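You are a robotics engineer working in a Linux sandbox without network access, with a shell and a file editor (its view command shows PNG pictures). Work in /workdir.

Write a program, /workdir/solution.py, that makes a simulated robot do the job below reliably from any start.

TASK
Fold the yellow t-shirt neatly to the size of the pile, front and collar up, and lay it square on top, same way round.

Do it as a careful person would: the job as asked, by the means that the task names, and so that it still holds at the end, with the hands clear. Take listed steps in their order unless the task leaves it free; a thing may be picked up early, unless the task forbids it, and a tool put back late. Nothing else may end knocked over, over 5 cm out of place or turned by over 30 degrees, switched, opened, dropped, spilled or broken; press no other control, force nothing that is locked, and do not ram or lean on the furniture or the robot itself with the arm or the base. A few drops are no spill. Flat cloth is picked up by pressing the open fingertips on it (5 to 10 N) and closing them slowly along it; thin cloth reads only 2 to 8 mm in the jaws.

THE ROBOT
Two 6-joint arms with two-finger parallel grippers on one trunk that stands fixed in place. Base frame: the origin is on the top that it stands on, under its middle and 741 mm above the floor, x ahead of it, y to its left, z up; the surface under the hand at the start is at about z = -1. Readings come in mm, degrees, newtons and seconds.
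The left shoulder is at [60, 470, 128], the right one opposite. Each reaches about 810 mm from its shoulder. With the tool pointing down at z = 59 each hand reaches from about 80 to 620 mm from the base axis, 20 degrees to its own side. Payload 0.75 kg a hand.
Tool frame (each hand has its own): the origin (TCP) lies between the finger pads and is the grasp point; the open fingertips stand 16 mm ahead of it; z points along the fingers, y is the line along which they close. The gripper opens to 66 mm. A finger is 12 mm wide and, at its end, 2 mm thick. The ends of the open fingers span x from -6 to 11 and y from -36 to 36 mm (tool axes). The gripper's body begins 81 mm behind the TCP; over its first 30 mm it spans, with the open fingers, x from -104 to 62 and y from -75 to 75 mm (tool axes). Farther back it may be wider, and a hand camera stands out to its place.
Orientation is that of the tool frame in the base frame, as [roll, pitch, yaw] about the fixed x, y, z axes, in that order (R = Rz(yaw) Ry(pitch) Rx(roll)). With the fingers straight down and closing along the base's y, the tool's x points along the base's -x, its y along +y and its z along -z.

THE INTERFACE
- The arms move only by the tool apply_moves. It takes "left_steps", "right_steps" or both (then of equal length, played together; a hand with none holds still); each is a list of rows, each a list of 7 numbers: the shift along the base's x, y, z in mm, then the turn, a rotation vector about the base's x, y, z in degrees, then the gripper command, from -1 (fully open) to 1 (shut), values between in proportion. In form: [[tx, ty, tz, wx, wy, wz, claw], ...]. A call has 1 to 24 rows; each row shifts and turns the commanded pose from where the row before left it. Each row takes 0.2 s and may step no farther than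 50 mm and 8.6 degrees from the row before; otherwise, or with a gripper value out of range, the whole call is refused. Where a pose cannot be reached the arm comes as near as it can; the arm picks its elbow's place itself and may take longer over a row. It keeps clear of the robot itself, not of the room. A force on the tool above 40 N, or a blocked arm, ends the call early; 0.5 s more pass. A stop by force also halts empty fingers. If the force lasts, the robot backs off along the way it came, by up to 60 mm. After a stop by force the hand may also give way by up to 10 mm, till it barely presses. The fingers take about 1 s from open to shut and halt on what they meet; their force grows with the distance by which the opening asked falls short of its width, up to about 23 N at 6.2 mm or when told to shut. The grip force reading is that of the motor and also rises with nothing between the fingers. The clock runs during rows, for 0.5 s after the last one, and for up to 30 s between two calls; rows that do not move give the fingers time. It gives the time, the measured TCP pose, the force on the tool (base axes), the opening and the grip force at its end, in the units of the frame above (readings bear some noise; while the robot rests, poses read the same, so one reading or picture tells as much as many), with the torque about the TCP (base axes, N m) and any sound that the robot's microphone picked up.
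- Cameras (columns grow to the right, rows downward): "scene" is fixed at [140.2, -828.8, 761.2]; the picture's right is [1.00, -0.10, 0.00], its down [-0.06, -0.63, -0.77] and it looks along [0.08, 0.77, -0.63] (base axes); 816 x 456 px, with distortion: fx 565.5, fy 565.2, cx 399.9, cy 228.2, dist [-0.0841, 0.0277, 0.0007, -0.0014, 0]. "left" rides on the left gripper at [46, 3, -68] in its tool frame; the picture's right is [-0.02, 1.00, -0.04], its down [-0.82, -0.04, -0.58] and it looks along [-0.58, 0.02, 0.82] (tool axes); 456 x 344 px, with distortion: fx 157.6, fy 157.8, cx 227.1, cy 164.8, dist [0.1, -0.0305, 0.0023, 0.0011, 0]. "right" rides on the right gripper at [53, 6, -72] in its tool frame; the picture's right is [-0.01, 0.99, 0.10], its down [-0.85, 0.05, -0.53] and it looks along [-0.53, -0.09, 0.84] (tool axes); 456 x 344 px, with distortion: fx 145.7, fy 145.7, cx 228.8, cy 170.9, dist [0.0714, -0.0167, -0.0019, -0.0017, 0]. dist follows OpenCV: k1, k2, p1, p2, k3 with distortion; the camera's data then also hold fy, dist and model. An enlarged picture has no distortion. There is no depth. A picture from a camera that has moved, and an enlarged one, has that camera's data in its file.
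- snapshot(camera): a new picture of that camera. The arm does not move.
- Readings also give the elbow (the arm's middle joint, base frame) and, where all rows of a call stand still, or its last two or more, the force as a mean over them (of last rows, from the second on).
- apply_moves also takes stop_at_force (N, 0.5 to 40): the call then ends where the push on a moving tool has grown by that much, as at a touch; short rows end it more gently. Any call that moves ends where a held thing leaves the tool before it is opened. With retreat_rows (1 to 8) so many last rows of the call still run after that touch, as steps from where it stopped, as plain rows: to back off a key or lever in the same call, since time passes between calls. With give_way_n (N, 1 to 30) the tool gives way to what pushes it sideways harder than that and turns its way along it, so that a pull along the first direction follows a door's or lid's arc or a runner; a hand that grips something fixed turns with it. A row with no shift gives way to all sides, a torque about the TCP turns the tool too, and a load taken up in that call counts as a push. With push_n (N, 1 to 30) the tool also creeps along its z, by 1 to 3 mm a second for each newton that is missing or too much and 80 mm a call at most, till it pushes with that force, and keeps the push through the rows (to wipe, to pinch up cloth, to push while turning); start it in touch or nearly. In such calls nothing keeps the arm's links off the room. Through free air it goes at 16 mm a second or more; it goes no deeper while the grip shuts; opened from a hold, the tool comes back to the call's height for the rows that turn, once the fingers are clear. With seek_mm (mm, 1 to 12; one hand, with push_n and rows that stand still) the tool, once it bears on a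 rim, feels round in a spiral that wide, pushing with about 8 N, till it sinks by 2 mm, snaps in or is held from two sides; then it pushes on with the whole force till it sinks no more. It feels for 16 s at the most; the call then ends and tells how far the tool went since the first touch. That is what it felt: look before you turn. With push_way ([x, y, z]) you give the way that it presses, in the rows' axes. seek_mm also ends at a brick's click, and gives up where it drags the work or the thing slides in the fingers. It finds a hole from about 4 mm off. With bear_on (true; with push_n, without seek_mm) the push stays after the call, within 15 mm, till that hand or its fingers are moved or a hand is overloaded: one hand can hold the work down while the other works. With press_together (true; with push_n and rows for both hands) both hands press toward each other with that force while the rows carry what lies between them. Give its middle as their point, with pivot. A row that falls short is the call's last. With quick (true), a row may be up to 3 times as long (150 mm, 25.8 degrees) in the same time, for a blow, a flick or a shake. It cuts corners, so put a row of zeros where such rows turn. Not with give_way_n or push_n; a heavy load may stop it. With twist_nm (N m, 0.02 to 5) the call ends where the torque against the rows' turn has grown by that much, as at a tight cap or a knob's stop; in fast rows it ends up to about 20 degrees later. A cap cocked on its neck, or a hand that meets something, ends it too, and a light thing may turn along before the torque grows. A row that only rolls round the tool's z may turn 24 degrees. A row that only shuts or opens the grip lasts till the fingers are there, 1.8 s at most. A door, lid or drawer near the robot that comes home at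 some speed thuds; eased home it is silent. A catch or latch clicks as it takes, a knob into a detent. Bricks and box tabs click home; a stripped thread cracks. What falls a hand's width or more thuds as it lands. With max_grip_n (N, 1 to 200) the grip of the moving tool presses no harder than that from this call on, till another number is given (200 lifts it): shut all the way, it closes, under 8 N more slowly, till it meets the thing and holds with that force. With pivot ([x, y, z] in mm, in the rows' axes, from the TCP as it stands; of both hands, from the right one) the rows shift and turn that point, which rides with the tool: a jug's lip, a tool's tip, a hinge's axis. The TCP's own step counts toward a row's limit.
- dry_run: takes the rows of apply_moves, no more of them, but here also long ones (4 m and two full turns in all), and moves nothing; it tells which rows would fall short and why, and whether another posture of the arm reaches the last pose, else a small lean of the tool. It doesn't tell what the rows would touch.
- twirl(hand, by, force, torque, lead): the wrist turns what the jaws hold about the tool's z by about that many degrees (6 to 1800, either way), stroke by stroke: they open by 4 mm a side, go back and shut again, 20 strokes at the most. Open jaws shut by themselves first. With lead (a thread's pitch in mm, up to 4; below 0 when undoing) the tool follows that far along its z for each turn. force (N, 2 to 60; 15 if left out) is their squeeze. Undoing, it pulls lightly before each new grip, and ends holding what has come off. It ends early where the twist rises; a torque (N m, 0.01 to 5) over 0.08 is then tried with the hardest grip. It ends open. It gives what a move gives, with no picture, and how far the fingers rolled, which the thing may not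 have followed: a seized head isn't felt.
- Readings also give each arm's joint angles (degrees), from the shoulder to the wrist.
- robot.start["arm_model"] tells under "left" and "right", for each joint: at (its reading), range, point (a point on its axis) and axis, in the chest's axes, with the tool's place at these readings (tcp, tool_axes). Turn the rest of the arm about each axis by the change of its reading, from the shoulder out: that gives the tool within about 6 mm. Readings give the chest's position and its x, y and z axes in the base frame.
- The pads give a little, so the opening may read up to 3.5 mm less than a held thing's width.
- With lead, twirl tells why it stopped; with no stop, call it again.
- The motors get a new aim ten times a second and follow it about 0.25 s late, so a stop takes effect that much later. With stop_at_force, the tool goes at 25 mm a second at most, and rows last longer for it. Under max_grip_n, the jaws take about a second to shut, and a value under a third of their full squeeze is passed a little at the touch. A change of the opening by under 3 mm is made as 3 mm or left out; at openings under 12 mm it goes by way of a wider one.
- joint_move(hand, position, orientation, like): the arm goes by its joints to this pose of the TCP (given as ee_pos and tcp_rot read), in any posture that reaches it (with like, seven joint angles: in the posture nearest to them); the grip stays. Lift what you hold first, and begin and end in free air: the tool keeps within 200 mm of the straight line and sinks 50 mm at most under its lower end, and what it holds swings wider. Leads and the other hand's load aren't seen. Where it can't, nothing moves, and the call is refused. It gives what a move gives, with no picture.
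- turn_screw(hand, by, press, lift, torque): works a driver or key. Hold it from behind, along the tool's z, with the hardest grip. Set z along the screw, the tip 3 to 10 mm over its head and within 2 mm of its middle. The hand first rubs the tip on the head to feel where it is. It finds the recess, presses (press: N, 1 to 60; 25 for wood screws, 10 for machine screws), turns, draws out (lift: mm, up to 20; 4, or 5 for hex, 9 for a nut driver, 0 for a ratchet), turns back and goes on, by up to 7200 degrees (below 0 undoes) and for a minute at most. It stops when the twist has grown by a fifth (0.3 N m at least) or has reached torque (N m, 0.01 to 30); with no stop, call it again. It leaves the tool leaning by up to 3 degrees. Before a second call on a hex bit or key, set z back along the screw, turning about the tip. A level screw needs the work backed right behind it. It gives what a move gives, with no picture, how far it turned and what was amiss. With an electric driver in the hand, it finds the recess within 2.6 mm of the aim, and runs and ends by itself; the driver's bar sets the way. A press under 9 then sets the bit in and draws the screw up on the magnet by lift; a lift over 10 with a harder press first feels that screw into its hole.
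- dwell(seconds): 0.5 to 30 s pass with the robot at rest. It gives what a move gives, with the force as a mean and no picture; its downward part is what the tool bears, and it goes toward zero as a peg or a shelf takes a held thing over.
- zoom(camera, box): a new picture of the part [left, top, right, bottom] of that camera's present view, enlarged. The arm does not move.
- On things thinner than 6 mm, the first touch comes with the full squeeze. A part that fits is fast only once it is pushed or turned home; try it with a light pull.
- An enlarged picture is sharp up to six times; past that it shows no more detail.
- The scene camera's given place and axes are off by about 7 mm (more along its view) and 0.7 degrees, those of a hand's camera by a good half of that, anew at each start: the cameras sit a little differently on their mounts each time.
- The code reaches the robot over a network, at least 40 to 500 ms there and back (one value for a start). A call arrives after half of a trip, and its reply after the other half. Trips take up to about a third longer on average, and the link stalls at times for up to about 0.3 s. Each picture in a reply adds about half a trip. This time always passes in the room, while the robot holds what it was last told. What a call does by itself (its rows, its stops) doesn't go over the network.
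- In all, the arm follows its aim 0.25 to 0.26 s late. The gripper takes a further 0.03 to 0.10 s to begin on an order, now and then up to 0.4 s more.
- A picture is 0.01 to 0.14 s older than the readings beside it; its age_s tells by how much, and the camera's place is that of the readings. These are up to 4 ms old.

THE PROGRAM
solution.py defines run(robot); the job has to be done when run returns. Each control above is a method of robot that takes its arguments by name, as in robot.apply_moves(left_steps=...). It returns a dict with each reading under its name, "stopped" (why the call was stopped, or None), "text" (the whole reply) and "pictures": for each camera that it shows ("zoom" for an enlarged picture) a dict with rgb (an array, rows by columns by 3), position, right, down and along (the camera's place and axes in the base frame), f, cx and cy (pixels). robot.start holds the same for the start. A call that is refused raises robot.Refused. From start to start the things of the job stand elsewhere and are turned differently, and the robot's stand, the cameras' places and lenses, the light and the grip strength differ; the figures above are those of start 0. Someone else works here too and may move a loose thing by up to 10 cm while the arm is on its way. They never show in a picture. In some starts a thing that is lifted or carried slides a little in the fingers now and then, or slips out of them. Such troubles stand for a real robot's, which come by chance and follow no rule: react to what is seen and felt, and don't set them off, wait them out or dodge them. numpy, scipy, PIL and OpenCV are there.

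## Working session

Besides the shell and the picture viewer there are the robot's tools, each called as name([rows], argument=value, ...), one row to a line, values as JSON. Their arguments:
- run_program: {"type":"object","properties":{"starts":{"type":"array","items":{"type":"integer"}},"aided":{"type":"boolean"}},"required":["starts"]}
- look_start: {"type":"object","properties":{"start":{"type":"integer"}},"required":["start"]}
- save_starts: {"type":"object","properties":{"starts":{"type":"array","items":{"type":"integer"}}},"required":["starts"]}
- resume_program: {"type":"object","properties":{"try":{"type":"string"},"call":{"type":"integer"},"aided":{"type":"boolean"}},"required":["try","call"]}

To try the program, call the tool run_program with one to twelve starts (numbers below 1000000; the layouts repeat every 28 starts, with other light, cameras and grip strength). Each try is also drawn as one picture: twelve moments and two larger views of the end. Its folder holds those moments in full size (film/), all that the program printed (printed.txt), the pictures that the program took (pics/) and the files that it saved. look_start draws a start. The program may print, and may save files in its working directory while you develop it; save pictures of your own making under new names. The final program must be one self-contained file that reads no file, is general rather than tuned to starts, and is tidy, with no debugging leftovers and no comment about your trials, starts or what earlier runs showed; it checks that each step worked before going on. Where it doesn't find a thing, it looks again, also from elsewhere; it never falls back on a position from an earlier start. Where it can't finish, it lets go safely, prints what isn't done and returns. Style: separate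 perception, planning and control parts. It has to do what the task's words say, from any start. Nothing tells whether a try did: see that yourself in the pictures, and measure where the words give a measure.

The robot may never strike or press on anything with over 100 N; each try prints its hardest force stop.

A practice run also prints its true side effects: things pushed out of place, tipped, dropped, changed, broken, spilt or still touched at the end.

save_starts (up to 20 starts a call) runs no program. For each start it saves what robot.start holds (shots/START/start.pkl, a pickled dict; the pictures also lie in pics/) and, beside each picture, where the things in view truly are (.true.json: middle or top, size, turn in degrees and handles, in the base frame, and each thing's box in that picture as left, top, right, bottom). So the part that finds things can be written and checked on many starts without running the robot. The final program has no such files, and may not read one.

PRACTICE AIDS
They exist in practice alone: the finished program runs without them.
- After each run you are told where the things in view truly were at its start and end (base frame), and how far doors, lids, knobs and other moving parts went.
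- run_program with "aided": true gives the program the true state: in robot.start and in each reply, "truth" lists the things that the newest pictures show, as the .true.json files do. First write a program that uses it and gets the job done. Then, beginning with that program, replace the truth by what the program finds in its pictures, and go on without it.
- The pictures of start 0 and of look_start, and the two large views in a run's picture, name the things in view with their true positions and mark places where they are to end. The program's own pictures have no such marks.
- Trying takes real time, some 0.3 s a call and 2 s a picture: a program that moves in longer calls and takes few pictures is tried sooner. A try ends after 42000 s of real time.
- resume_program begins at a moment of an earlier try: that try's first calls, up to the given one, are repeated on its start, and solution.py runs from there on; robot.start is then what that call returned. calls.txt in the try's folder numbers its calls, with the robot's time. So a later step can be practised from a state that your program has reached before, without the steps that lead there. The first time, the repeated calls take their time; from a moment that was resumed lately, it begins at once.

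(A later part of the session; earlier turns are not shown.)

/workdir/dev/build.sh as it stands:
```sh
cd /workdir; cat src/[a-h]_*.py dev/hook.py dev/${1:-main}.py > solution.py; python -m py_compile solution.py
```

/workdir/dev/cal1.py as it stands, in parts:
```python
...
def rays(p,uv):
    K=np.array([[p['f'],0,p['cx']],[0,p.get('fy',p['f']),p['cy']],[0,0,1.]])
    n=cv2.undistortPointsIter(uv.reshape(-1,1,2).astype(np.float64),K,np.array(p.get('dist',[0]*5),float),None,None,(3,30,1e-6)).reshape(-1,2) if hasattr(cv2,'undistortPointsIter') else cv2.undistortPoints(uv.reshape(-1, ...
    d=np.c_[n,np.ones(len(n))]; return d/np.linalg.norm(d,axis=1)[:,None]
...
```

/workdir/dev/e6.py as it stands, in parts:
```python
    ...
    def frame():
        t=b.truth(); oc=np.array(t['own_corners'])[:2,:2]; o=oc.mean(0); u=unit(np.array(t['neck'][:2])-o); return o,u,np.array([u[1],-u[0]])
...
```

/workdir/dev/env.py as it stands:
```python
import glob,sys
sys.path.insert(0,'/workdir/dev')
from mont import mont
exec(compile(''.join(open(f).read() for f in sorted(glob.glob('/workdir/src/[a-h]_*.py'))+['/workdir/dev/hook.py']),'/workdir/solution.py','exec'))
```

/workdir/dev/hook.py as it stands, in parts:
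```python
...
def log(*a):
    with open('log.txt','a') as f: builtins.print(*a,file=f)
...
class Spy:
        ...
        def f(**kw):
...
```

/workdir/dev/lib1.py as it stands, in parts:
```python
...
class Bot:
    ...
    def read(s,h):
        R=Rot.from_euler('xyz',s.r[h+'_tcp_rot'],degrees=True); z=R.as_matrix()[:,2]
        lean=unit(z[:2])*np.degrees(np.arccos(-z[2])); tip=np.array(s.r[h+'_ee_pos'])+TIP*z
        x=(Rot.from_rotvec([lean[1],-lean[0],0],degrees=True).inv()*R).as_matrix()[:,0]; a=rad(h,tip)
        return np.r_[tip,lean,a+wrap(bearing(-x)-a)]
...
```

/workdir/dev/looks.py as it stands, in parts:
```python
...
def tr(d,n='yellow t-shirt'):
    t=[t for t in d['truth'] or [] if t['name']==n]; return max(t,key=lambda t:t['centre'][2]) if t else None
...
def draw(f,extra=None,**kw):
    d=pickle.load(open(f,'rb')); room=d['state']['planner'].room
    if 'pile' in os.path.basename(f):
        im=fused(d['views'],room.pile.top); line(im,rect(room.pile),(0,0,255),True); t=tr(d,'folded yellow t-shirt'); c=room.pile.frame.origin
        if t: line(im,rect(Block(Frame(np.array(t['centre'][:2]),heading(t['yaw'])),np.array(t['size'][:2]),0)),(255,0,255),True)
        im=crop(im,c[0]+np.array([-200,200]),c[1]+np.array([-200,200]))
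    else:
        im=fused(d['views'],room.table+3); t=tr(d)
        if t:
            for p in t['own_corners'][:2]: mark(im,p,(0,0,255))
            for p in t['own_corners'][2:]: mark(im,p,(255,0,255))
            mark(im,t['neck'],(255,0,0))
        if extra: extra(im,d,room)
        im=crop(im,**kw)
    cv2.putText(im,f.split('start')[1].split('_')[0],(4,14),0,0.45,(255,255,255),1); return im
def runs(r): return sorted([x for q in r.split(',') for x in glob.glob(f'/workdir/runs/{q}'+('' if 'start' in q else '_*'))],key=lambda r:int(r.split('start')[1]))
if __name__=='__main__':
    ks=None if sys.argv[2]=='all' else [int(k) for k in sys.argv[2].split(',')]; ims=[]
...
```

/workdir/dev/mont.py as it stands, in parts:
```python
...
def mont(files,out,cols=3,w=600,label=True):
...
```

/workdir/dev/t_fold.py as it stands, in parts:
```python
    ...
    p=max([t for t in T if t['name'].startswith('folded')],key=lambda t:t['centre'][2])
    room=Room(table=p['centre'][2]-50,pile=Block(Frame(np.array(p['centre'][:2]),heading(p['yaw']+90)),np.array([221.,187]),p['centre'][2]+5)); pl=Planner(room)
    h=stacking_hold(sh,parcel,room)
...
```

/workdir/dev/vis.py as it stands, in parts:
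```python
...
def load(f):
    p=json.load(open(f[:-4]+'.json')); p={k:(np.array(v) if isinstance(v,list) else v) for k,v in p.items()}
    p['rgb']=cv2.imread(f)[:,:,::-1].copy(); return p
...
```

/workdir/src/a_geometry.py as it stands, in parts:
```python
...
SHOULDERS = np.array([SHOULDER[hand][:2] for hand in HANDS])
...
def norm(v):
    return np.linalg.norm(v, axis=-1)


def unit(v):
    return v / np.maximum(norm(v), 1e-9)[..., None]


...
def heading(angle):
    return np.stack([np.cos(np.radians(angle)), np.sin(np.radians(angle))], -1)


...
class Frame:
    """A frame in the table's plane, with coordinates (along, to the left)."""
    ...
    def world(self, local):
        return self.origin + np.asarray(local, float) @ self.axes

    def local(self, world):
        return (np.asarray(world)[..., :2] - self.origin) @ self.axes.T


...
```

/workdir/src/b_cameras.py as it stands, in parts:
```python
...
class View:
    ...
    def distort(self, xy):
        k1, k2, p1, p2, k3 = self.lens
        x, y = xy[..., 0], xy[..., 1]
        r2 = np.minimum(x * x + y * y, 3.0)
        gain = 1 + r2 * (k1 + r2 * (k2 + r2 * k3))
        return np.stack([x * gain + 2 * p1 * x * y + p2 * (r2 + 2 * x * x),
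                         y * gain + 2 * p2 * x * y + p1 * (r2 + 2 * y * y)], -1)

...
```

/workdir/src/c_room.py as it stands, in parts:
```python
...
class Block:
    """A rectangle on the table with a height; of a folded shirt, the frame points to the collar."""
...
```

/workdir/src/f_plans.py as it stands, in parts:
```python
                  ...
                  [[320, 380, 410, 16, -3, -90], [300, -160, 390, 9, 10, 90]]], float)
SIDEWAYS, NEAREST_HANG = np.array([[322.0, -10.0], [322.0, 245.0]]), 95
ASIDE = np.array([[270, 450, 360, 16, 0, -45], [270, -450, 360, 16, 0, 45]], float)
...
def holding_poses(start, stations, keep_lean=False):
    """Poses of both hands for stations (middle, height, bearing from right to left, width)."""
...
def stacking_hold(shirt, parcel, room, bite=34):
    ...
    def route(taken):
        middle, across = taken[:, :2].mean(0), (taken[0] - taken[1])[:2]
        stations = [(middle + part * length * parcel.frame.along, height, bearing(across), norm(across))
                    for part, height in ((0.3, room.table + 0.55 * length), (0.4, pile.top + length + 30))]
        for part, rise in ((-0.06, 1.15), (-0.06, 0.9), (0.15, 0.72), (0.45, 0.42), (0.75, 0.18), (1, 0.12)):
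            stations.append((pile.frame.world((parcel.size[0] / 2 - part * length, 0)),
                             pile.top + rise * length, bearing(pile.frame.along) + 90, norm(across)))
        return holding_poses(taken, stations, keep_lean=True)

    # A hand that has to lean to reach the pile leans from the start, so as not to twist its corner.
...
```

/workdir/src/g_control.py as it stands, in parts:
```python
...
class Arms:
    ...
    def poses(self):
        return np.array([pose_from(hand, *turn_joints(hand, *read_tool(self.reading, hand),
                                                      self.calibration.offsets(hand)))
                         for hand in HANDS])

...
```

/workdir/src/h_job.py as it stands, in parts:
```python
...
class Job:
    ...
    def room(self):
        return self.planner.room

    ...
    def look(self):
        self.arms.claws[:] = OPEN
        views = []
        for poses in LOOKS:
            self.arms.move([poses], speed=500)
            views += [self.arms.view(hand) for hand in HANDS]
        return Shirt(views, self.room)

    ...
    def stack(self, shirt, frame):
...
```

```bash
cd /workdir; python - <<'E'
p='src/f_plans.py'; s=open(p).read()
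s=s.replace('''        return holding_poses(taken, stations, keep_lean=True)
''','''        poses = np.array(holding_poses(taken, stations, keep_lean=True))
        reach = poses[..., :2] - SHOULDERS
        poses[..., :2] -= (unit(reach) * np.maximum(norm(reach) - FULL_REACH, 0)[..., None]).sum(1)[:, None]
        return poses
''')
s=s.replace("SIDEWAYS, NEAREST_HANG = np.array([[322.0, -10.0], [322.0, 245.0]]), 95","SIDEWAYS = np.array([[322.0, -10.0], [322.0, 245.0]])\nNEAREST_HANG, FULL_REACH = 95, 780")
open(p,'w').write(s)
E
sed -i "s/room=Room(table/room=Room(wall=j.room.wall,things=np.zeros((0,2)),table/" dev/t_fold.py; cd dev; python t_fold.py | tail -n +17; rm -f log.txt; sh build.sh
```

```text
 [516.   94.3  -4.1   9.8  45.   79.1]] [[145.  204.9  16.    7.3 -18.3  76.8]
 [144.4  96.8  16.   21.   21.   77. ]]
0 0.0 [ -0. -29.  90.   0.   6.  90.] [  0.   0. -15.   0.   0.   0.]
1 0.0 [ -0. -41. -90.   0.   4.  90.] [ 0. -0.  0.  0.  0.  0.]
2 0.0 [ -0. -24. -90.   0.   4. -90.] [ 0. -0.  0. -0.  0.  0.]
3 0.0 [  0. -25. -90.   0.   3. -90.] [-0. -4.  0.  0.  0.  0.]
4 0.0 [ -0. -44. -90.  -0.  -0.  90.] [ 0. -0.  0. -0.  0.  0.]
5 0.0 [ -0. -26. -90.   0.   1. -90.] [ 0.  0.  0.  0.  0. 11.]
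6 0.0 [ -0. -41. -90.   0.   4.  90.] [ 0. -0.  0.  0.  0.  0.]
7 0.0 [ -0. -29.  90.   0.   7.  90.] [-0. -0.  0.  0.  0.  0.]
8 0.0 [ -0. -41. -90.   0.   4.  90.] [ 1. -6.  0.  0.  0.  0.]
9 0.0 [  0. -45. -90.  -0.  -1.  90.] [-4.  1.  0.  0.  1.  0.]
10 0.0 [ -0. -41. -90.   0.   4.  90.] [ 0. -0.  0.  0.  0.  0.]
11 0.0 [ -0. -41. -90.   0.   4.  90.] [ 0. -0.  0. -0.  0.  0.]
12 0.0 [ -0. -41. -90.   0.   4.  90.] [-1. -7.  0.  0.  0.  0.]
13 0.0 [ -0. -45. -90.  -0.  -0.  90.] [ 0. -0.  0.  0.  0.  0.]
14 0.0 [ -0.  -2. 102.  -1.  23.  95.] [  0.  -1. -22.  -0.   0.   0.]
15 0.0 [  0. -44. -90.   0.  -0.  90.] [ 0. -0.  0.  0.  0.  0.]
16 0.0 [ -0. -41. -90.   0.   4.  90.] [  0. -12.   0.   0.   0.   0.]
17 0.0 [ -0. -24. -90.   0.   4. -90.] [-2. -1.  0. -0.  1.  0.]
18 0.0 [ -0. -41. -90.   0.   4.  90.] [ 0. -0.  0. -0.  0.  0.]
19 0.0 [ -0. -29.  90.   0.   6.  90.] [ 0. -0. -3.  0.  0.  0.]
20 0.0 [ -0. -44. -91.   0.  -0.  90.] [ 0. -0. -0. -0.  0. -0.]
21 0.0 [ -0. -39. -90.  -0.   6.  90.] [ 0. -1.  0.  0.  0.  0.]
22 0.0 [ -0. -41. -90.   0.   4.  90.] [-0. -0.  0.  0.  0.  0.]
23 0.0 [ -0. -41. -90.   0.   5.  91.] [ 0. -0.  0. -0.  0.  0.]
24 0.0 [ -0. -41. -90.  -1.   4.  94.] [ 0. -1.  0. -0.  0.  0.]
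25 0.0 [ -0. -39. -90.  -0.   7.  90.] [ 0. -0.  0. -0.  0.  0.]
26 0.0 [ -0. -44. -90.  -0.  -0.  90.] [ 0. -0.  0.  0.  0.  0.]
27 0.0 [ -0. -25.  90.  -0.   9.  90.] [  0.   0. -13.   0.   0.   0.]
```

run_program(starts=[0,2,3,4,7,11,13,14,16,17,21,24], aided=true)

```text
start 0: the program ran to its end; ended at 280 s after 191 calls; force stops 0; side effects: kids tee is still touched; picture: runs/019_start0/film.png
truly, at the start (base frame, mm): yellow t-shirt middle [142.0, 112.0, 24.0], its own corners (two of the hem, then the upper outer ends) [[161.0, 114.0, 0.0], [106.0, 152.0, 0.0], [71.0, 175.0, 4.0], [233.0, 74.0, 0.0]], the middle of its top edge [93.0, 217.0, 0.0], 24% lying open; price sign middle [512.0, -276.0, 50.0], turned -145.0 degrees; picnic flask middle [317.0, -833.0, 85.0], turned -84.0 degrees; paper plates box middle [629.0, -790.0, 159.0], turned -76.0 degrees; folded yellow t-shirt middle [99.0, -229.0, 51.0], turned -104.0 degrees; folded yellow t-shirt middle [107.0, -234.0, 30.0], turned -103.0 degrees; folded yellow t-shirt middle [102.0, -226.0, 9.0], turned -105.0 degrees; picnic beaker middle [223.0, -842.0, 40.0], turned -84.0 degrees
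truly, at the end (base frame, mm): yellow t-shirt middle [208.0, 112.0, 15.0], its own corners (two of the hem, then the upper outer ends) [[140.0, 122.0, 20.0], [149.0, 92.0, 12.0], [163.0, 138.0, 12.0], [202.0, 70.0, 10.0]], the middle of its top edge [85.0, 107.0, 1.0], 25% lying open; folded yellow t-shirt middle [102.0, -226.0, 9.0], turned -105.0 degrees; folded yellow t-shirt middle [99.0, -229.0, 51.0], turned -104.0 degrees; folded yellow t-shirt middle [107.0, -234.0, 30.0], turned -103.0 degrees
setback a hand did not get where it was sent

start 2: the program ran to its end; ended at 381 s after 217 calls; force stops 0; side effects: none; picture: runs/019_start2/film.png
truly, at the start (base frame, mm): yellow t-shirt middle [176.0, 89.0, 18.0], its own corners (two of the hem, then the upper outer ends) [[194.0, 85.0, -6.0], [154.0, 138.0, -6.0], [129.0, 172.0, -2.0], [249.0, 23.0, -6.0]], the middle of its top edge [164.0, 204.0, -6.0], 24% lying open; price sign middle [435.0, -389.0, 44.0], turned -61.0 degrees; folded yellow t-shirt middle [157.0, -200.0, 45.0], turned -69.0 degrees; folded yellow t-shirt middle [167.0, -202.0, 24.0], turned -68.0 degrees; paper plates box middle [506.0, -855.0, 153.0], turned -85.0 degrees; folded yellow t-shirt middle [160.0, -197.0, 3.0], turned -71.0 degrees; picnic flask middle [191.0, -849.0, 79.0], turned -93.0 degrees
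truly, at the end (base frame, mm): yellow t-shirt middle [274.0, 172.0, -1.0], its own corners (two of the hem, then the upper outer ends) [[505.0, 275.0, 2.0], [446.0, -15.0, -5.0], [133.0, 160.0, 13.0], [154.0, 326.0, 14.0]], the middle of its top edge [100.0, 167.0, -6.0], 74% lying open; price sign middle [435.0, -389.0, 44.0], turned -61.0 degrees; folded yellow t-shirt middle [156.0, -202.0, 45.0], turned -70.0 degrees; folded yellow t-shirt middle [167.0, -203.0, 24.0], turned -68.0 degrees
setback a hand did not get where it was sent

start 3: the program ran to its end; ended at 334 s after 240 calls; force stops 0; side effects: none; picture: runs/019_start3/film.png
truly, at the start (base frame, mm): yellow t-shirt middle [155.0, 106.0, 16.0], its own corners (two of the hem, then the upper outer ends) [[174.0, 102.0, -9.0], [131.0, 154.0, -8.0], [104.0, 186.0, -4.0], [232.0, 44.0, -9.0]], the middle of its top edge [137.0, 220.0, -8.0], 24% lying open; price sign middle [438.0, -257.0, 42.0], turned -131.0 degrees; folded yellow t-shirt middle [192.0, -200.0, 42.0], turned -56.0 degrees; paper plates box middle [583.0, -788.0, 150.0], turned -81.0 degrees; picnic flask middle [268.0, -802.0, 76.0], turned -89.0 degrees; folded yellow t-shirt middle [201.0, -200.0, 21.0], turned -55.0 degrees; folded yellow t-shirt middle [193.0, -199.0, 0.0], turned -58.0 degrees; picnic beaker middle [173.0, -803.0, 31.0], turned -89.0 degrees
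truly, at the end (base frame, mm): yellow t-shirt middle [173.0, -212.0, 69.0], its own corners (two of the hem, then the upper outer ends) [[170.0, -121.0, 64.0], [226.0, -210.0, 64.0], [200.0, -157.0, 84.0], [245.0, -221.0, 72.0]], the middle of its top edge [272.0, -135.0, 54.0], 28% lying open; folded yellow t-shirt middle [190.0, -202.0, 42.0], turned -58.0 degrees; price sign middle [438.0, -257.0, 42.0], turned -131.0 degrees; folded yellow t-shirt middle [201.0, -201.0, 21.0], turned -56.0 degrees

start 4: the program ran to its end; ended at 310 s after 217 calls; force stops 0; side effects: none; picture: runs/019_start4/film.png
truly, at the start (base frame, mm): yellow t-shirt middle [239.0, 80.0, 17.0], its own corners (two of the hem, then the upper outer ends) [[253.0, 68.0, -8.0], [241.0, 134.0, -8.0], [233.0, 175.0, -4.0], [275.0, -12.0, -8.0]], the middle of its top edge [279.0, 188.0, -8.0], 24% lying open; folded yellow t-shirt middle [203.0, -224.0, 43.0], turned -76.0 degrees; folded yellow t-shirt middle [213.0, -226.0, 22.0], turned -75.0 degrees; folded yellow t-shirt middle [207.0, -220.0, 1.0], turned -78.0 degrees
truly, at the end (base frame, mm): yellow t-shirt middle [186.0, -217.0, 68.0], its own corners (two of the hem, then the upper outer ends) [[220.0, -157.0, 67.0], [233.0, -239.0, 64.0], [231.0, -170.0, 70.0], [252.0, -228.0, 55.0]], the middle of its top edge [309.0, -185.0, 55.0], 30% lying open; folded yellow t-shirt middle [202.0, -224.0, 43.0], turned -76.0 degrees; price sign middle [497.0, -449.0, 42.0], turned -106.0 degrees; folded yellow t-shirt middle [213.0, -225.0, 22.0], turned -75.0 degrees; folded yellow t-shirt middle [207.0, -220.0, 1.0], turned -78.0 degrees

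start 7: the program ran to its end; ended at 380 s after 239 calls; force stops 0; side effects: none; picture: runs/019_start7/film.png
truly, at the start (base frame, mm): yellow t-shirt middle [204.0, 181.0, 22.0], its own corners (two of the hem, then the upper outer ends) [[223.0, 180.0, -2.0], [173.0, 225.0, -2.0], [141.0, 252.0, 2.0], [289.0, 131.0, -3.0]], the middle of its top edge [169.0, 290.0, -2.0], 24% lying open; price sign middle [485.0, -336.0, 48.0], turned -102.0 degrees; paper plates box middle [516.0, -834.0, 156.0], turned -88.0 degrees; folded yellow t-shirt middle [121.0, -223.0, 48.0], turned -127.0 degrees; folded yellow t-shirt middle [126.0, -226.0, 27.0], turned -125.0 degrees; picnic flask middle [202.0, -809.0, 82.0], turned -96.0 degrees; folded yellow t-shirt middle [124.0, -219.0, 6.0], turned -128.0 degrees
truly, at the end (base frame, mm): yellow t-shirt middle [113.0, -217.0, 74.0], its own corners (two of the hem, then the upper outer ends) [[153.0, -244.0, 78.0], [158.0, -279.0, 73.0], [192.0, -208.0, 83.0], [119.0, -285.0, 73.0]], the middle of its top edge [202.0, -297.0, 60.0], 27% lying open; price sign middle [485.0, -336.0, 48.0], turned -102.0 degrees; folded yellow t-shirt middle [121.0, -223.0, 48.0], turned -126.0 degrees; folded yellow t-shirt middle [126.0, -226.0, 27.0], turned -125.0 degrees

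start 11: the program ran to its end; ended at 244 s after 172 calls; force stops 0; side effects: none; picture: runs/019_start11/film.png
truly, at the start (base frame, mm): yellow t-shirt middle [227.0, 139.0, 19.0], its own corners (two of the hem, then the upper outer ends) [[242.0, 127.0, -6.0], [228.0, 193.0, -5.0], [218.0, 234.0, -1.0], [267.0, 49.0, -6.0]], the middle of its top edge [263.0, 249.0, -5.0], 24% lying open; price sign middle [456.0, -342.0, 45.0], turned -64.0 degrees; folded yellow t-shirt middle [226.0, -265.0, 45.0], turned -69.0 degrees; folded yellow t-shirt middle [235.0, -267.0, 24.0], turned -67.0 degrees; folded yellow t-shirt middle [228.0, -264.0, 3.0], turned -70.0 degrees; paper plates box middle [492.0, -821.0, 153.0], turned -88.0 degrees; picnic flask middle [178.0, -798.0, 79.0], turned -96.0 degrees
truly, at the end (base frame, mm): yellow t-shirt middle [322.0, 98.0, 3.0], its own corners (two of the hem, then the upper outer ends) [[550.0, 168.0, 1.0], [501.0, -52.0, 4.0], [202.0, 128.0, 7.0], [217.0, 79.0, 3.0]], the middle of its top edge [128.0, 120.0, -5.0], 56% lying open; folded yellow t-shirt middle [226.0, -265.0, 45.0], turned -69.0 degrees; price sign middle [456.0, -342.0, 45.0], turned -64.0 degrees; folded yellow t-shirt middle [235.0, -267.0, 24.0], turned -67.0 degrees; folded yellow t-shirt middle [228.0, -264.0, 3.0], turned -70.0 degrees
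setback a move ended early: stopped in row 5 (left hand): the held thing left the tool; the commanded pose is now the measured one

start 13: the program ran to its end; ended at 315 s after 221 calls; force stops 0; side effects: none; picture: runs/019_start13/film.png
truly, at the start (base frame, mm): yellow t-shirt middle [227.0, 161.0, 21.0], its own corners (two of the hem, then the upper outer ends) [[246.0, 162.0, -4.0], [192.0, 201.0, -4.0], [158.0, 226.0, 0.0], [317.0, 120.0, -4.0]], the middle of its top edge [181.0, 266.0, -3.0], 24% lying open; folded yellow t-shirt middle [249.0, -205.0, 47.0], turned -102.0 degrees; folded yellow t-shirt middle [257.0, -212.0, 26.0], turned -101.0 degrees; folded yellow t-shirt middle [252.0, -203.0, 5.0], turned -104.0 degrees; price sign middle [573.0, -225.0, 47.0], turned -111.0 degrees
truly, at the end (base frame, mm): yellow t-shirt middle [233.0, -205.0, 73.0], its own corners (two of the hem, then the upper outer ends) [[291.0, -203.0, 62.0], [271.0, -246.0, 72.0], [310.0, -182.0, 68.0], [266.0, -255.0, 80.0]], the middle of its top edge [365.0, -211.0, 59.0], 30% lying open; folded yellow t-shirt middle [248.0, -205.0, 47.0], turned -102.0 degrees; folded yellow t-shirt middle [257.0, -212.0, 26.0], turned -101.0 degrees; picnic flask middle [351.0, -759.0, 81.0], turned -84.0 degrees

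start 14: the program ran to its end; ended at 417 s after 294 calls; force stops 0; side effects: none; picture: runs/019_start14/film.png
truly, at the start (base frame, mm): yellow t-shirt middle [180.0, 159.0, 23.0], its own corners (two of the hem, then the upper outer ends) [[199.0, 163.0, -2.0], [141.0, 195.0, -2.0], [103.0, 216.0, 2.0], [274.0, 129.0, -2.0]], the middle of its top edge [122.0, 259.0, -2.0], 24% lying open; price sign middle [552.0, -229.0, 49.0], turned -117.0 degrees; picnic flask middle [333.0, -824.0, 83.0], turned -84.0 degrees; paper plates box middle [645.0, -781.0, 157.0], turned -76.0 degrees; folded yellow t-shirt middle [104.0, -173.0, 49.0], turned -98.0 degrees; folded yellow t-shirt middle [114.0, -182.0, 28.0], turned -97.0 degrees
truly, at the end (base frame, mm): yellow t-shirt middle [92.0, -184.0, 71.0], its own corners (two of the hem, then the upper outer ends) [[128.0, -179.0, 73.0], [163.0, -253.0, 66.0], [106.0, -115.0, 71.0], [189.0, -125.0, 66.0]], the middle of its top edge [211.0, -267.0, 57.0], 33% lying open; folded yellow t-shirt middle [104.0, -173.0, 49.0], turned -98.0 degrees; folded yellow t-shirt middle [114.0, -182.0, 28.0], turned -97.0 degrees; folded yellow t-shirt middle [108.0, -174.0, 7.0], turned -100.0 degrees
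setback a hand did not get where it was sent

start 16: the program ran to its end; ended at 324 s after 238 calls; force stops 0; side effects: none; picture: runs/019_start16/film.png
truly, at the start (base frame, mm): yellow t-shirt middle [234.0, 15.0, 22.0], its own corners (two of the hem, then the upper outer ends) [[247.0, 2.0, -3.0], [241.0, 68.0, -3.0], [238.0, 110.0, 1.0], [261.0, -80.0, -3.0]], the middle of its top edge [284.0, 119.0, -2.0], 24% lying open; folded yellow t-shirt middle [276.0, -285.0, 48.0], turned -61.0 degrees; folded yellow t-shirt middle [285.0, -286.0, 27.0], turned -60.0 degrees; folded yellow t-shirt middle [278.0, -285.0, 6.0], turned -62.0 degrees; price sign middle [542.0, -320.0, 48.0], turned -150.0 degrees
truly, at the end (base frame, mm): yellow t-shirt middle [253.0, -291.0, 76.0], its own corners (two of the hem, then the upper outer ends) [[262.0, -202.0, 67.0], [337.0, -305.0, 63.0], [272.0, -214.0, 81.0], [307.0, -259.0, 75.0]], the middle of its top edge [339.0, -214.0, 60.0], 26% lying open; folded yellow t-shirt middle [276.0, -285.0, 48.0], turned -61.0 degrees; folded yellow t-shirt middle [285.0, -286.0, 27.0], turned -60.0 degrees; folded yellow t-shirt middle [278.0, -285.0, 6.0], turned -62.0 degrees

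start 17: the program ran to its end; ended at 286 s after 214 calls; force stops 0; side effects: kids tee is still touched; picture: runs/019_start17/film.png
truly, at the start (base frame, mm): yellow t-shirt middle [182.0, 112.0, 24.0], its own corners (two of the hem, then the upper outer ends) [[200.0, 106.0, 0.0], [163.0, 162.0, 0.0], [140.0, 197.0, 4.0], [251.0, 41.0, 0.0]], the middle of its top edge [176.0, 226.0, 0.0], 24% lying open; price sign middle [565.0, -233.0, 50.0], turned -69.0 degrees; picnic flask middle [316.0, -792.0, 85.0], turned -85.0 degrees; paper plates box middle [629.0, -753.0, 159.0], turned -77.0 degrees; folded yellow t-shirt middle [130.0, -203.0, 51.0], turned -66.0 degrees; folded yellow t-shirt middle [141.0, -201.0, 29.0], turned -65.0 degrees; folded yellow t-shirt middle [134.0, -197.0, 9.0], turned -67.0 degrees
truly, at the end (base frame, mm): yellow t-shirt middle [114.0, -210.0, 76.0], its own corners (two of the hem, then the upper outer ends) [[134.0, -168.0, 77.0], [173.0, -229.0, 73.0], [111.0, -139.0, 86.0], [181.0, -184.0, 62.0]], the middle of its top edge [254.0, -209.0, 63.0], 28% lying open; folded yellow t-shirt middle [130.0, -202.0, 51.0], turned -66.0 degrees; folded yellow t-shirt middle [141.0, -201.0, 30.0], turned -65.0 degrees; folded yellow t-shirt middle [134.0, -197.0, 9.0], turned -67.0 degrees
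setback a hand did not get where it was sent

start 21: the program ran to its end; ended at 308 s after 220 calls; force stops 0; side effects: none; picture: runs/019_start21/film.png
truly, at the start (base frame, mm): yellow t-shirt middle [197.0, 35.0, 23.0], its own corners (two of the hem, then the upper outer ends) [[215.0, 29.0, -1.0], [177.0, 84.0, -1.0], [152.0, 118.0, 3.0], [269.0, -33.0, -2.0]], the middle of its top edge [187.0, 149.0, -1.0], 24% lying open; folded yellow t-shirt middle [174.0, -245.0, 50.0], turned -106.0 degrees; folded yellow t-shirt middle [182.0, -253.0, 28.0], turned -105.0 degrees; folded yellow t-shirt middle [178.0, -244.0, 8.0], turned -107.0 degrees; price sign middle [517.0, -423.0, 49.0], turned -54.0 degrees
truly, at the end (base frame, mm): yellow t-shirt middle [158.0, -245.0, 76.0], its own corners (two of the hem, then the upper outer ends) [[219.0, -203.0, 65.0], [215.0, -364.0, 64.0], [220.0, -212.0, 72.0], [164.0, -263.0, 78.0]], the middle of its top edge [282.0, -258.0, 62.0], 28% lying open; folded yellow t-shirt middle [174.0, -245.0, 50.0], turned -106.0 degrees; folded yellow t-shirt middle [182.0, -253.0, 28.0], turned -105.0 degrees; price sign middle [517.0, -423.0, 49.0], turned -54.0 degrees

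start 24: the program ran to its end; ended at 303 s after 218 calls; force stops 0; side effects: none; picture: runs/019_start24/film.png
truly, at the start (base frame, mm): yellow t-shirt middle [189.0, 131.0, 25.0], its own corners (two of the hem, then the upper outer ends) [[204.0, 120.0, 0.0], [188.0, 184.0, 0.0], [177.0, 225.0, 4.0], [232.0, 42.0, 0.0]], the middle of its top edge [221.0, 241.0, 1.0], 24% lying open; folded yellow t-shirt middle [260.0, -196.0, 51.0], turned -75.0 degrees; folded yellow t-shirt middle [272.0, -190.0, 30.0], turned -74.0 degrees; folded yellow t-shirt middle [265.0, -186.0, 9.0], turned -77.0 degrees; price sign middle [537.0, -270.0, 51.0], turned -62.0 degrees
truly, at the end (base frame, mm): yellow t-shirt middle [250.0, -190.0, 80.0], its own corners (two of the hem, then the upper outer ends) [[321.0, -76.0, 35.0], [321.0, -179.0, 70.0], [300.0, -177.0, 99.0], [286.0, -222.0, 90.0]], the middle of its top edge [332.0, -170.0, 68.0], 24% lying open; folded yellow t-shirt middle [260.0, -196.0, 51.0], turned -75.0 degrees; folded yellow t-shirt middle [272.0, -190.0, 30.0], turned -74.0 degrees; folded yellow t-shirt middle [265.0, -186.0, 9.0], turned -77.0 degrees
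```

```bash
cd /workdir/dev; cat > sumr.sh <<'E'
for r in $(ls -d ../runs/$1_start* | sort -V); do echo "== $(basename $r): $(grep -E '^(LIFT|SETBACK|RECOVER)' $r/log.txt | sed -E 's/LIFT //; s/SETBACK .{2}/!/; s/a move ended early: stopped in row//; s/; the commanded.*//; s/RECOVER.*//' | tr '\n' ' ')"; done
E
sh sumr.sh 019; for s in 0 2 14 17; do grep -B2 "SETBACK ('a hand" ../runs/019_start$s/log.txt | cut -c1-170; done; python looks.py 019_start0,019_start3,019_start4,019_start7,019_start13 all 11 178 2>/dev/null; python - <<'E'
from looks import *
ims=[]
for r in runs('019'):
    fs=sorted(glob.glob(r+'/*look.pkl')); ps=sorted(glob.glob(r+'/*pile.pkl'))
    if len(ps)<3: continue
    ims+=[draw(f,x=(50,590),y=(-140,400)) for f in fs[-4:]]+[draw(ps[-1])]
mont(ims,'/workdir/pics/m.png',5,300)
E
```

```text
== 019_start0: tips sleeves hem !a hand did not get where it was sent',) 
== 019_start2: tips sleeves hem sleeves hem sleeves hem !a hand did not get where it was sent',) 
== 019_start3: tips hem sleeves hem 
== 019_start4: tips sleeves hem 
== 019_start7: tips hem sleeves hem 
== 019_start11: tips hem sleeves hem ! 5 (left hand): the held thing left the tool 
== 019_start13: tips sleeves hem 
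== 019_start14: tips hem sleeves hem ! 4 (left hand): the held thing left the tool  tips ends hem !a hand did not get where it was sent',) 
== 019_start16: tips hem sleeves hem 
== 019_start17: tips sleeves hem !a hand did not get where it was sent',) 
== 019_start21: tips sleeves hem 
== 019_start24: tips sleeves hem 
  #191 [20] t280 fold_over/smooth_off/move 5 r [105  57  90  19  21  81] err [ 26.8  -3.4 -79.4] F [1.2, -0.3, 3.5] op 15.3
   !! None ["right hand out of reach, approached as far as the arm can: row 1 (row 1: the arm would meet the robot's body; short by 4.0 mm and 2.0 degrees)"]
SETBACK ('a hand did not get where it was sent',)
  #217 [1] t381 press/trim/move 1 l [182 361 -22   0   0   3] err [-6.4 -3.8 47. ] F [0.3, -0.2, 1.9] op 32.3
   !! None ["left hand out of reach, approached as far as the arm can: row 1 (row 1: the arm would meet the robot's body; short by 16.0 mm and 0.0 degrees)"]
SETBACK ('a hand did not get where it was sent',)
  #294 [1] t417 new/view_of_pile/move 8 r [ 160 -167  392   -1   16  -10] err [-142.   -62.4 -208.4] F [0.4, -1.3, -0.7] op 65.9
   !! None ["left hand out of reach, approached as far as the arm can: row 1 (row 1: the arm would meet the robot's body; short by 80.0 mm and 7.0 degrees)"]
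SETBACK ('a hand did not get where it was sent',)
  #214 [15] t286 stack/smooth_off/move 5 r [  61 -305  143   -3    8  116] err [  2.2  -3.9 -52.7] F [1.0, 0.1, -1.7] op 26.4
   !! None ["left hand out of reach, approached as far as the arm can: row 2 (row 2: the arm would meet the robot's body; short by 20.0 mm and 2.0 degrees)"]
SETBACK ('a hand did not get where it was sent',)Traceback (most recent call last):
  File "<stdin>", line 6, in <module>
  File "/workdir/dev/looks.py", line 17, in draw
    im=fused(d['views'],room.pile.top); line(im,rect(room.pile),(0,0,255),True); t=tr(d,'folded yellow t-shirt'); c=room.pile.frame.origin
  File "/workdir/dev/looks.py", line 3, in fused
    A=[v.from_above(z) for v in views]
                                ^^^^^
TypeError: 'NoneType' object is not iterable
```

View /workdir/pics/m.png

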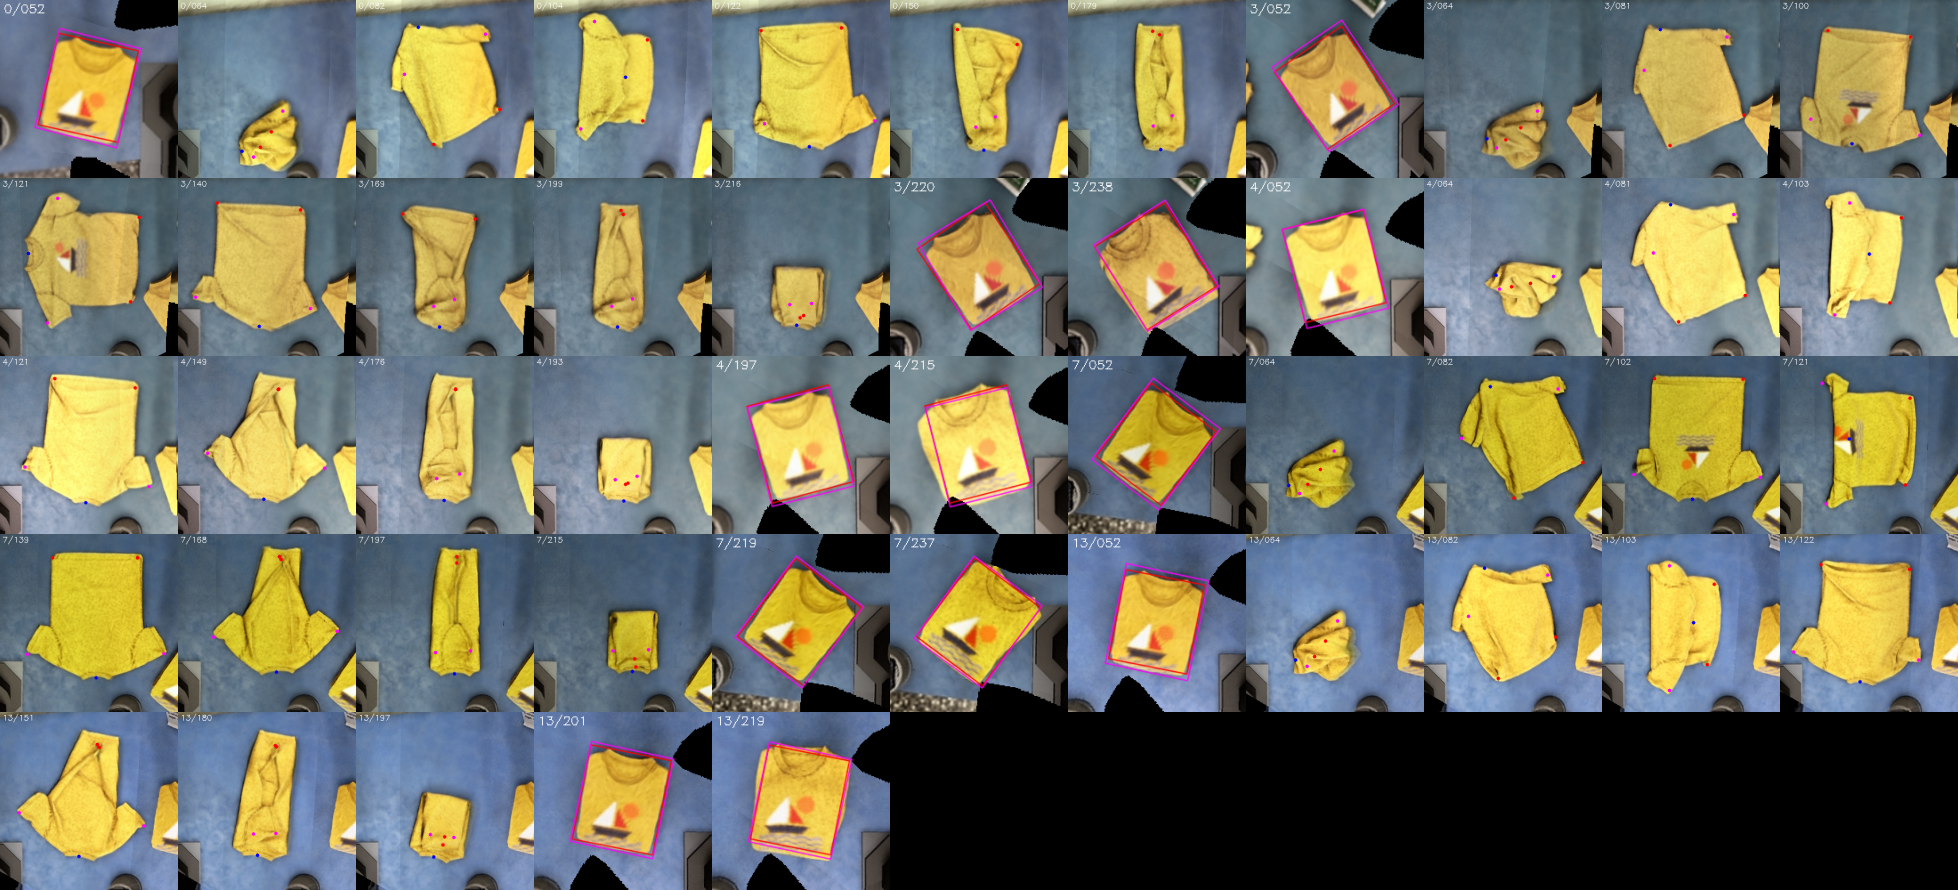

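```bash
cd /workdir/dev; cat > fin.py <<'E'
from looks import *
def final(f):
    d=pickle.load(open(f,'rb')); room=d['state']['planner'].room; t=tr(d,'folded yellow t-shirt')
    if not d['views']: return np.zeros((200,200,3),np.uint8)
    B=Block(Frame(np.array(t['centre'][:2]),heading(t['yaw']+90)),np.array([229.,189]),0) if t else Block(room.pile.frame,np.array([229.,189]),0)
    g=B.frame.world(np.stack(np.mgrid[165:-165:-1,165:-165:-1],-1)); im=0
    for v in d['views'][:2]:
        l=(np.dstack([g,np.full(g.shape[:2],room.pile.top+15)])-v.place)@v.axes; px=(v.centre+v.focal*v.distort(l[...,:2]/l[...,2:])).astype(np.float32)
        im=im+cv2.remap(v.rgb,px,None,cv2.INTER_CUBIC)/2.
    im=im.astype(np.uint8)[:,:,::-1].copy()
    for m,c in ((0,(255,0,255)),(25,(0,0,255))): cv2.rectangle(im,(165-94-m,165-114-m),(165+94+m,165+114+m),c,1)
    s=tr(d)
    if s:
        for p,c in zip(s['own_corners']+[s['neck']],[(0,0,255)]*2+[(255,0,255)]*2+[(255,0,0)]): cv2.circle(im,tuple((165-B.frame.local(np.array(p))[::-1]).astype(int)),3,c,-1)
    cv2.putText(im,f.split('start')[1].split('_')[0],(4,14),0,0.5,(255,255,255),1); return im
if __name__=='__main__':
    ims=[]
    for r in runs(sys.argv[1]):
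        ps=sorted(glob.glob(r+'/*pile.pkl')); fs=sorted(glob.glob(r+'/*look.pkl'))
        if not fs or not ps or ps[-1]<fs[-1]: continue
        ims+=[draw(f,x=(30,400),y=(-70,300)) for f in fs[len(fs)-int(sys.argv[2]):]]+[final(ps[-1])]
    mont(ims,'/workdir/pics/m.png',int(sys.argv[3]),int(sys.argv[4]))
E
python fin.py 019 1 6 325; grep -H "READY\|PARCEL\|STRIP" ../runs/019*/log.txt | sed -E 's/np.float64//g; s/.*019_//; s/.log.txt//; s/Block.frame=Frame.origin=array//; s/array//g' | cut -c1-150
```

```text
start0:READY 431.50525046727165 417.4630739699899 [(392.0), (406.0), (411.0), (391.0)] [(-152.0), (154.0), (-160.0), (155.0)] 138972.0
start0:STRIP ([313.9, 120.8]), along=([-1., -0.])), size=([444.3, 170. ]), top=0) 202.15497310462518
start11:READY 433.51714914367165 423.30251239045197 [(389.0), (405.0), (411.0), (390.0)] [(-149.0), (155.0), (-165.0), (147.0)] 135636.0
start13:READY 413.6655803714979 414.4254595793922 [(375.0), (389.0), (389.0), (365.0)] [(-153.0), (150.0), (-158.0), (155.0)] 134300.0
start13:STRIP ([327.8, 127.9]), along=([-1. ,  0.1])), size=([439.4, 189.3]), top=0) 199.69347570695697
start13:PARCEL ([216.1, 142.5]), along=([-1. ,  0.2])), size=([226.9, 190.6]), top=0)
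start14:READY 426.33183779038563 422.8744850344428 [(359.0), (410.0), (427.0), (394.0)] [(-152.0), (156.0), (-132.0), (173.0)] 132716.0
start14:STRIP ([334.6, 213.3]), along=([-1. ,  0.2])), size=([445.7, 206.7]), top=0) 202.85142488316015
start14:PARCEL ([218.7, 241.1]), along=([-1. ,  0.2])), size=([218.9, 217.1]), top=0)
start16:READY 411.87754725658635 421.0130037734902 [(357.0), (376.0), (396.0), (382.0)] [(-155.0), (156.0), (-146.0), (157.0)] 131428.0
start16:STRIP ([351.4, 115.5]), along=([-1. ,  0.1])), size=([429.8, 170.2]), top=0) 194.89878755677375
start16:PARCEL ([233.8, 122.4]), along=([-1. ,  0.1])), size=([206.3, 177.5]), top=0)
start17:READY 412.4669056413028 421.97050559138773 [(378.0), (390.0), (418.0), (400.0)] [(-160.0), (153.0), (-136.0), (174.0)] 133576.0
start17:STRIP ([303.2, 166.9]), along=([-1. ,  0.2])), size=([437.4, 174.2]), top=0) 198.71990956044212
start17:PARCEL ([174.6, 190.1]), along=([-1. ,  0.2])), size=([215.2, 178.8]), top=0)
start2:READY 400.0284207406605 421.157694605754 [(371.0), (384.0), (391.0), (374.0)] [(-154.0), (152.0), (-150.0), (147.0)] 123860.0
start2:READY 398.1255479589654 421.157694605754 [(375.0), (386.0), (390.0), (382.0)] [(-153.0), (159.0), (-162.0), (151.0)] 131420.0
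start2:READY 417.8530572031315 421.157694605754 [(387.0), (398.0), (397.0), (379.0)] [(-158.0), (163.0), (-173.0), (142.0)] 136020.0
start21:READY 439.61536560352215 417.3453926351973 [(398.0), (413.0), (417.0), (398.0)] [(-158.0), (160.0), (-160.0), (160.0)] 142708.0
start21:STRIP ([348.2, 106.7]), along=([-1. ,  0.1])), size=([445. , 166.4]), top=0) 202.4879024199206
start21:PARCEL ([227. , 118.4]), along=([-1. ,  0.1])), size=([212.9, 165.8]), top=0)
start24:READY 437.2323328727828 423.755354971041 [(393.0), (413.0), (419.0), (400.0)] [(-158.0), (159.0), (-157.0), (155.0)] 141728.0
start24:STRIP ([343.2, 135. ]), along=([-1.,  0.])), size=([445.5, 192. ]), top=0) 202.73741863121688
start24:PARCEL ([200.6, 140.9]), along=([-1., -0.])), size=([181.1, 193.1]), top=0)
start3:READY 424.85275972182137 420.4090377012456 [(365.0), (387.0), (412.0), (394.0)] [(-155.0), (153.0), (-157.0), (152.0)] 135552.0
start3:STRIP ([308.8, 144.5]), along=([-1.,  0.])), size=([442.8, 179. ]), top=0) 201.3900184726827
start3:PARCEL ([201.5, 141.7]), along=([-1. ,  0.1])), size=([214.4, 181.8]), top=0)
start4:READY 438.89897501901163 431.5112912418594 [(392.0), (409.0), (414.0), (389.0)] [(-154.0), (155.0), (-159.0), (156.0)] 142116.0
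start4:STRIP ([330. , 115.7]), along=([-1. ,  0.1])), size=([439.5, 187.2]), top=0) 199.7464332649306
start4:PARCEL ([221.5, 122.4]), along=([-1. ,  0.1])), size=([223.2, 187.5]), top=0)
start7:READY 436.85313818703725 419.83662144377024 [(396.0), (414.0), (417.0), (402.0)] [(-155.0), (158.0), (-157.0), (159.0)] 148316.0
start7:STRIP ([347.3,  88.3]), along=([-1.,  0.])), size=([439.9, 177.6]), top=0) 199.93819192267745
start7:PARCEL ([243.6,  94.4]), along=([-1.,  0.])), size=([219.5, 177.9]), top=0)
```

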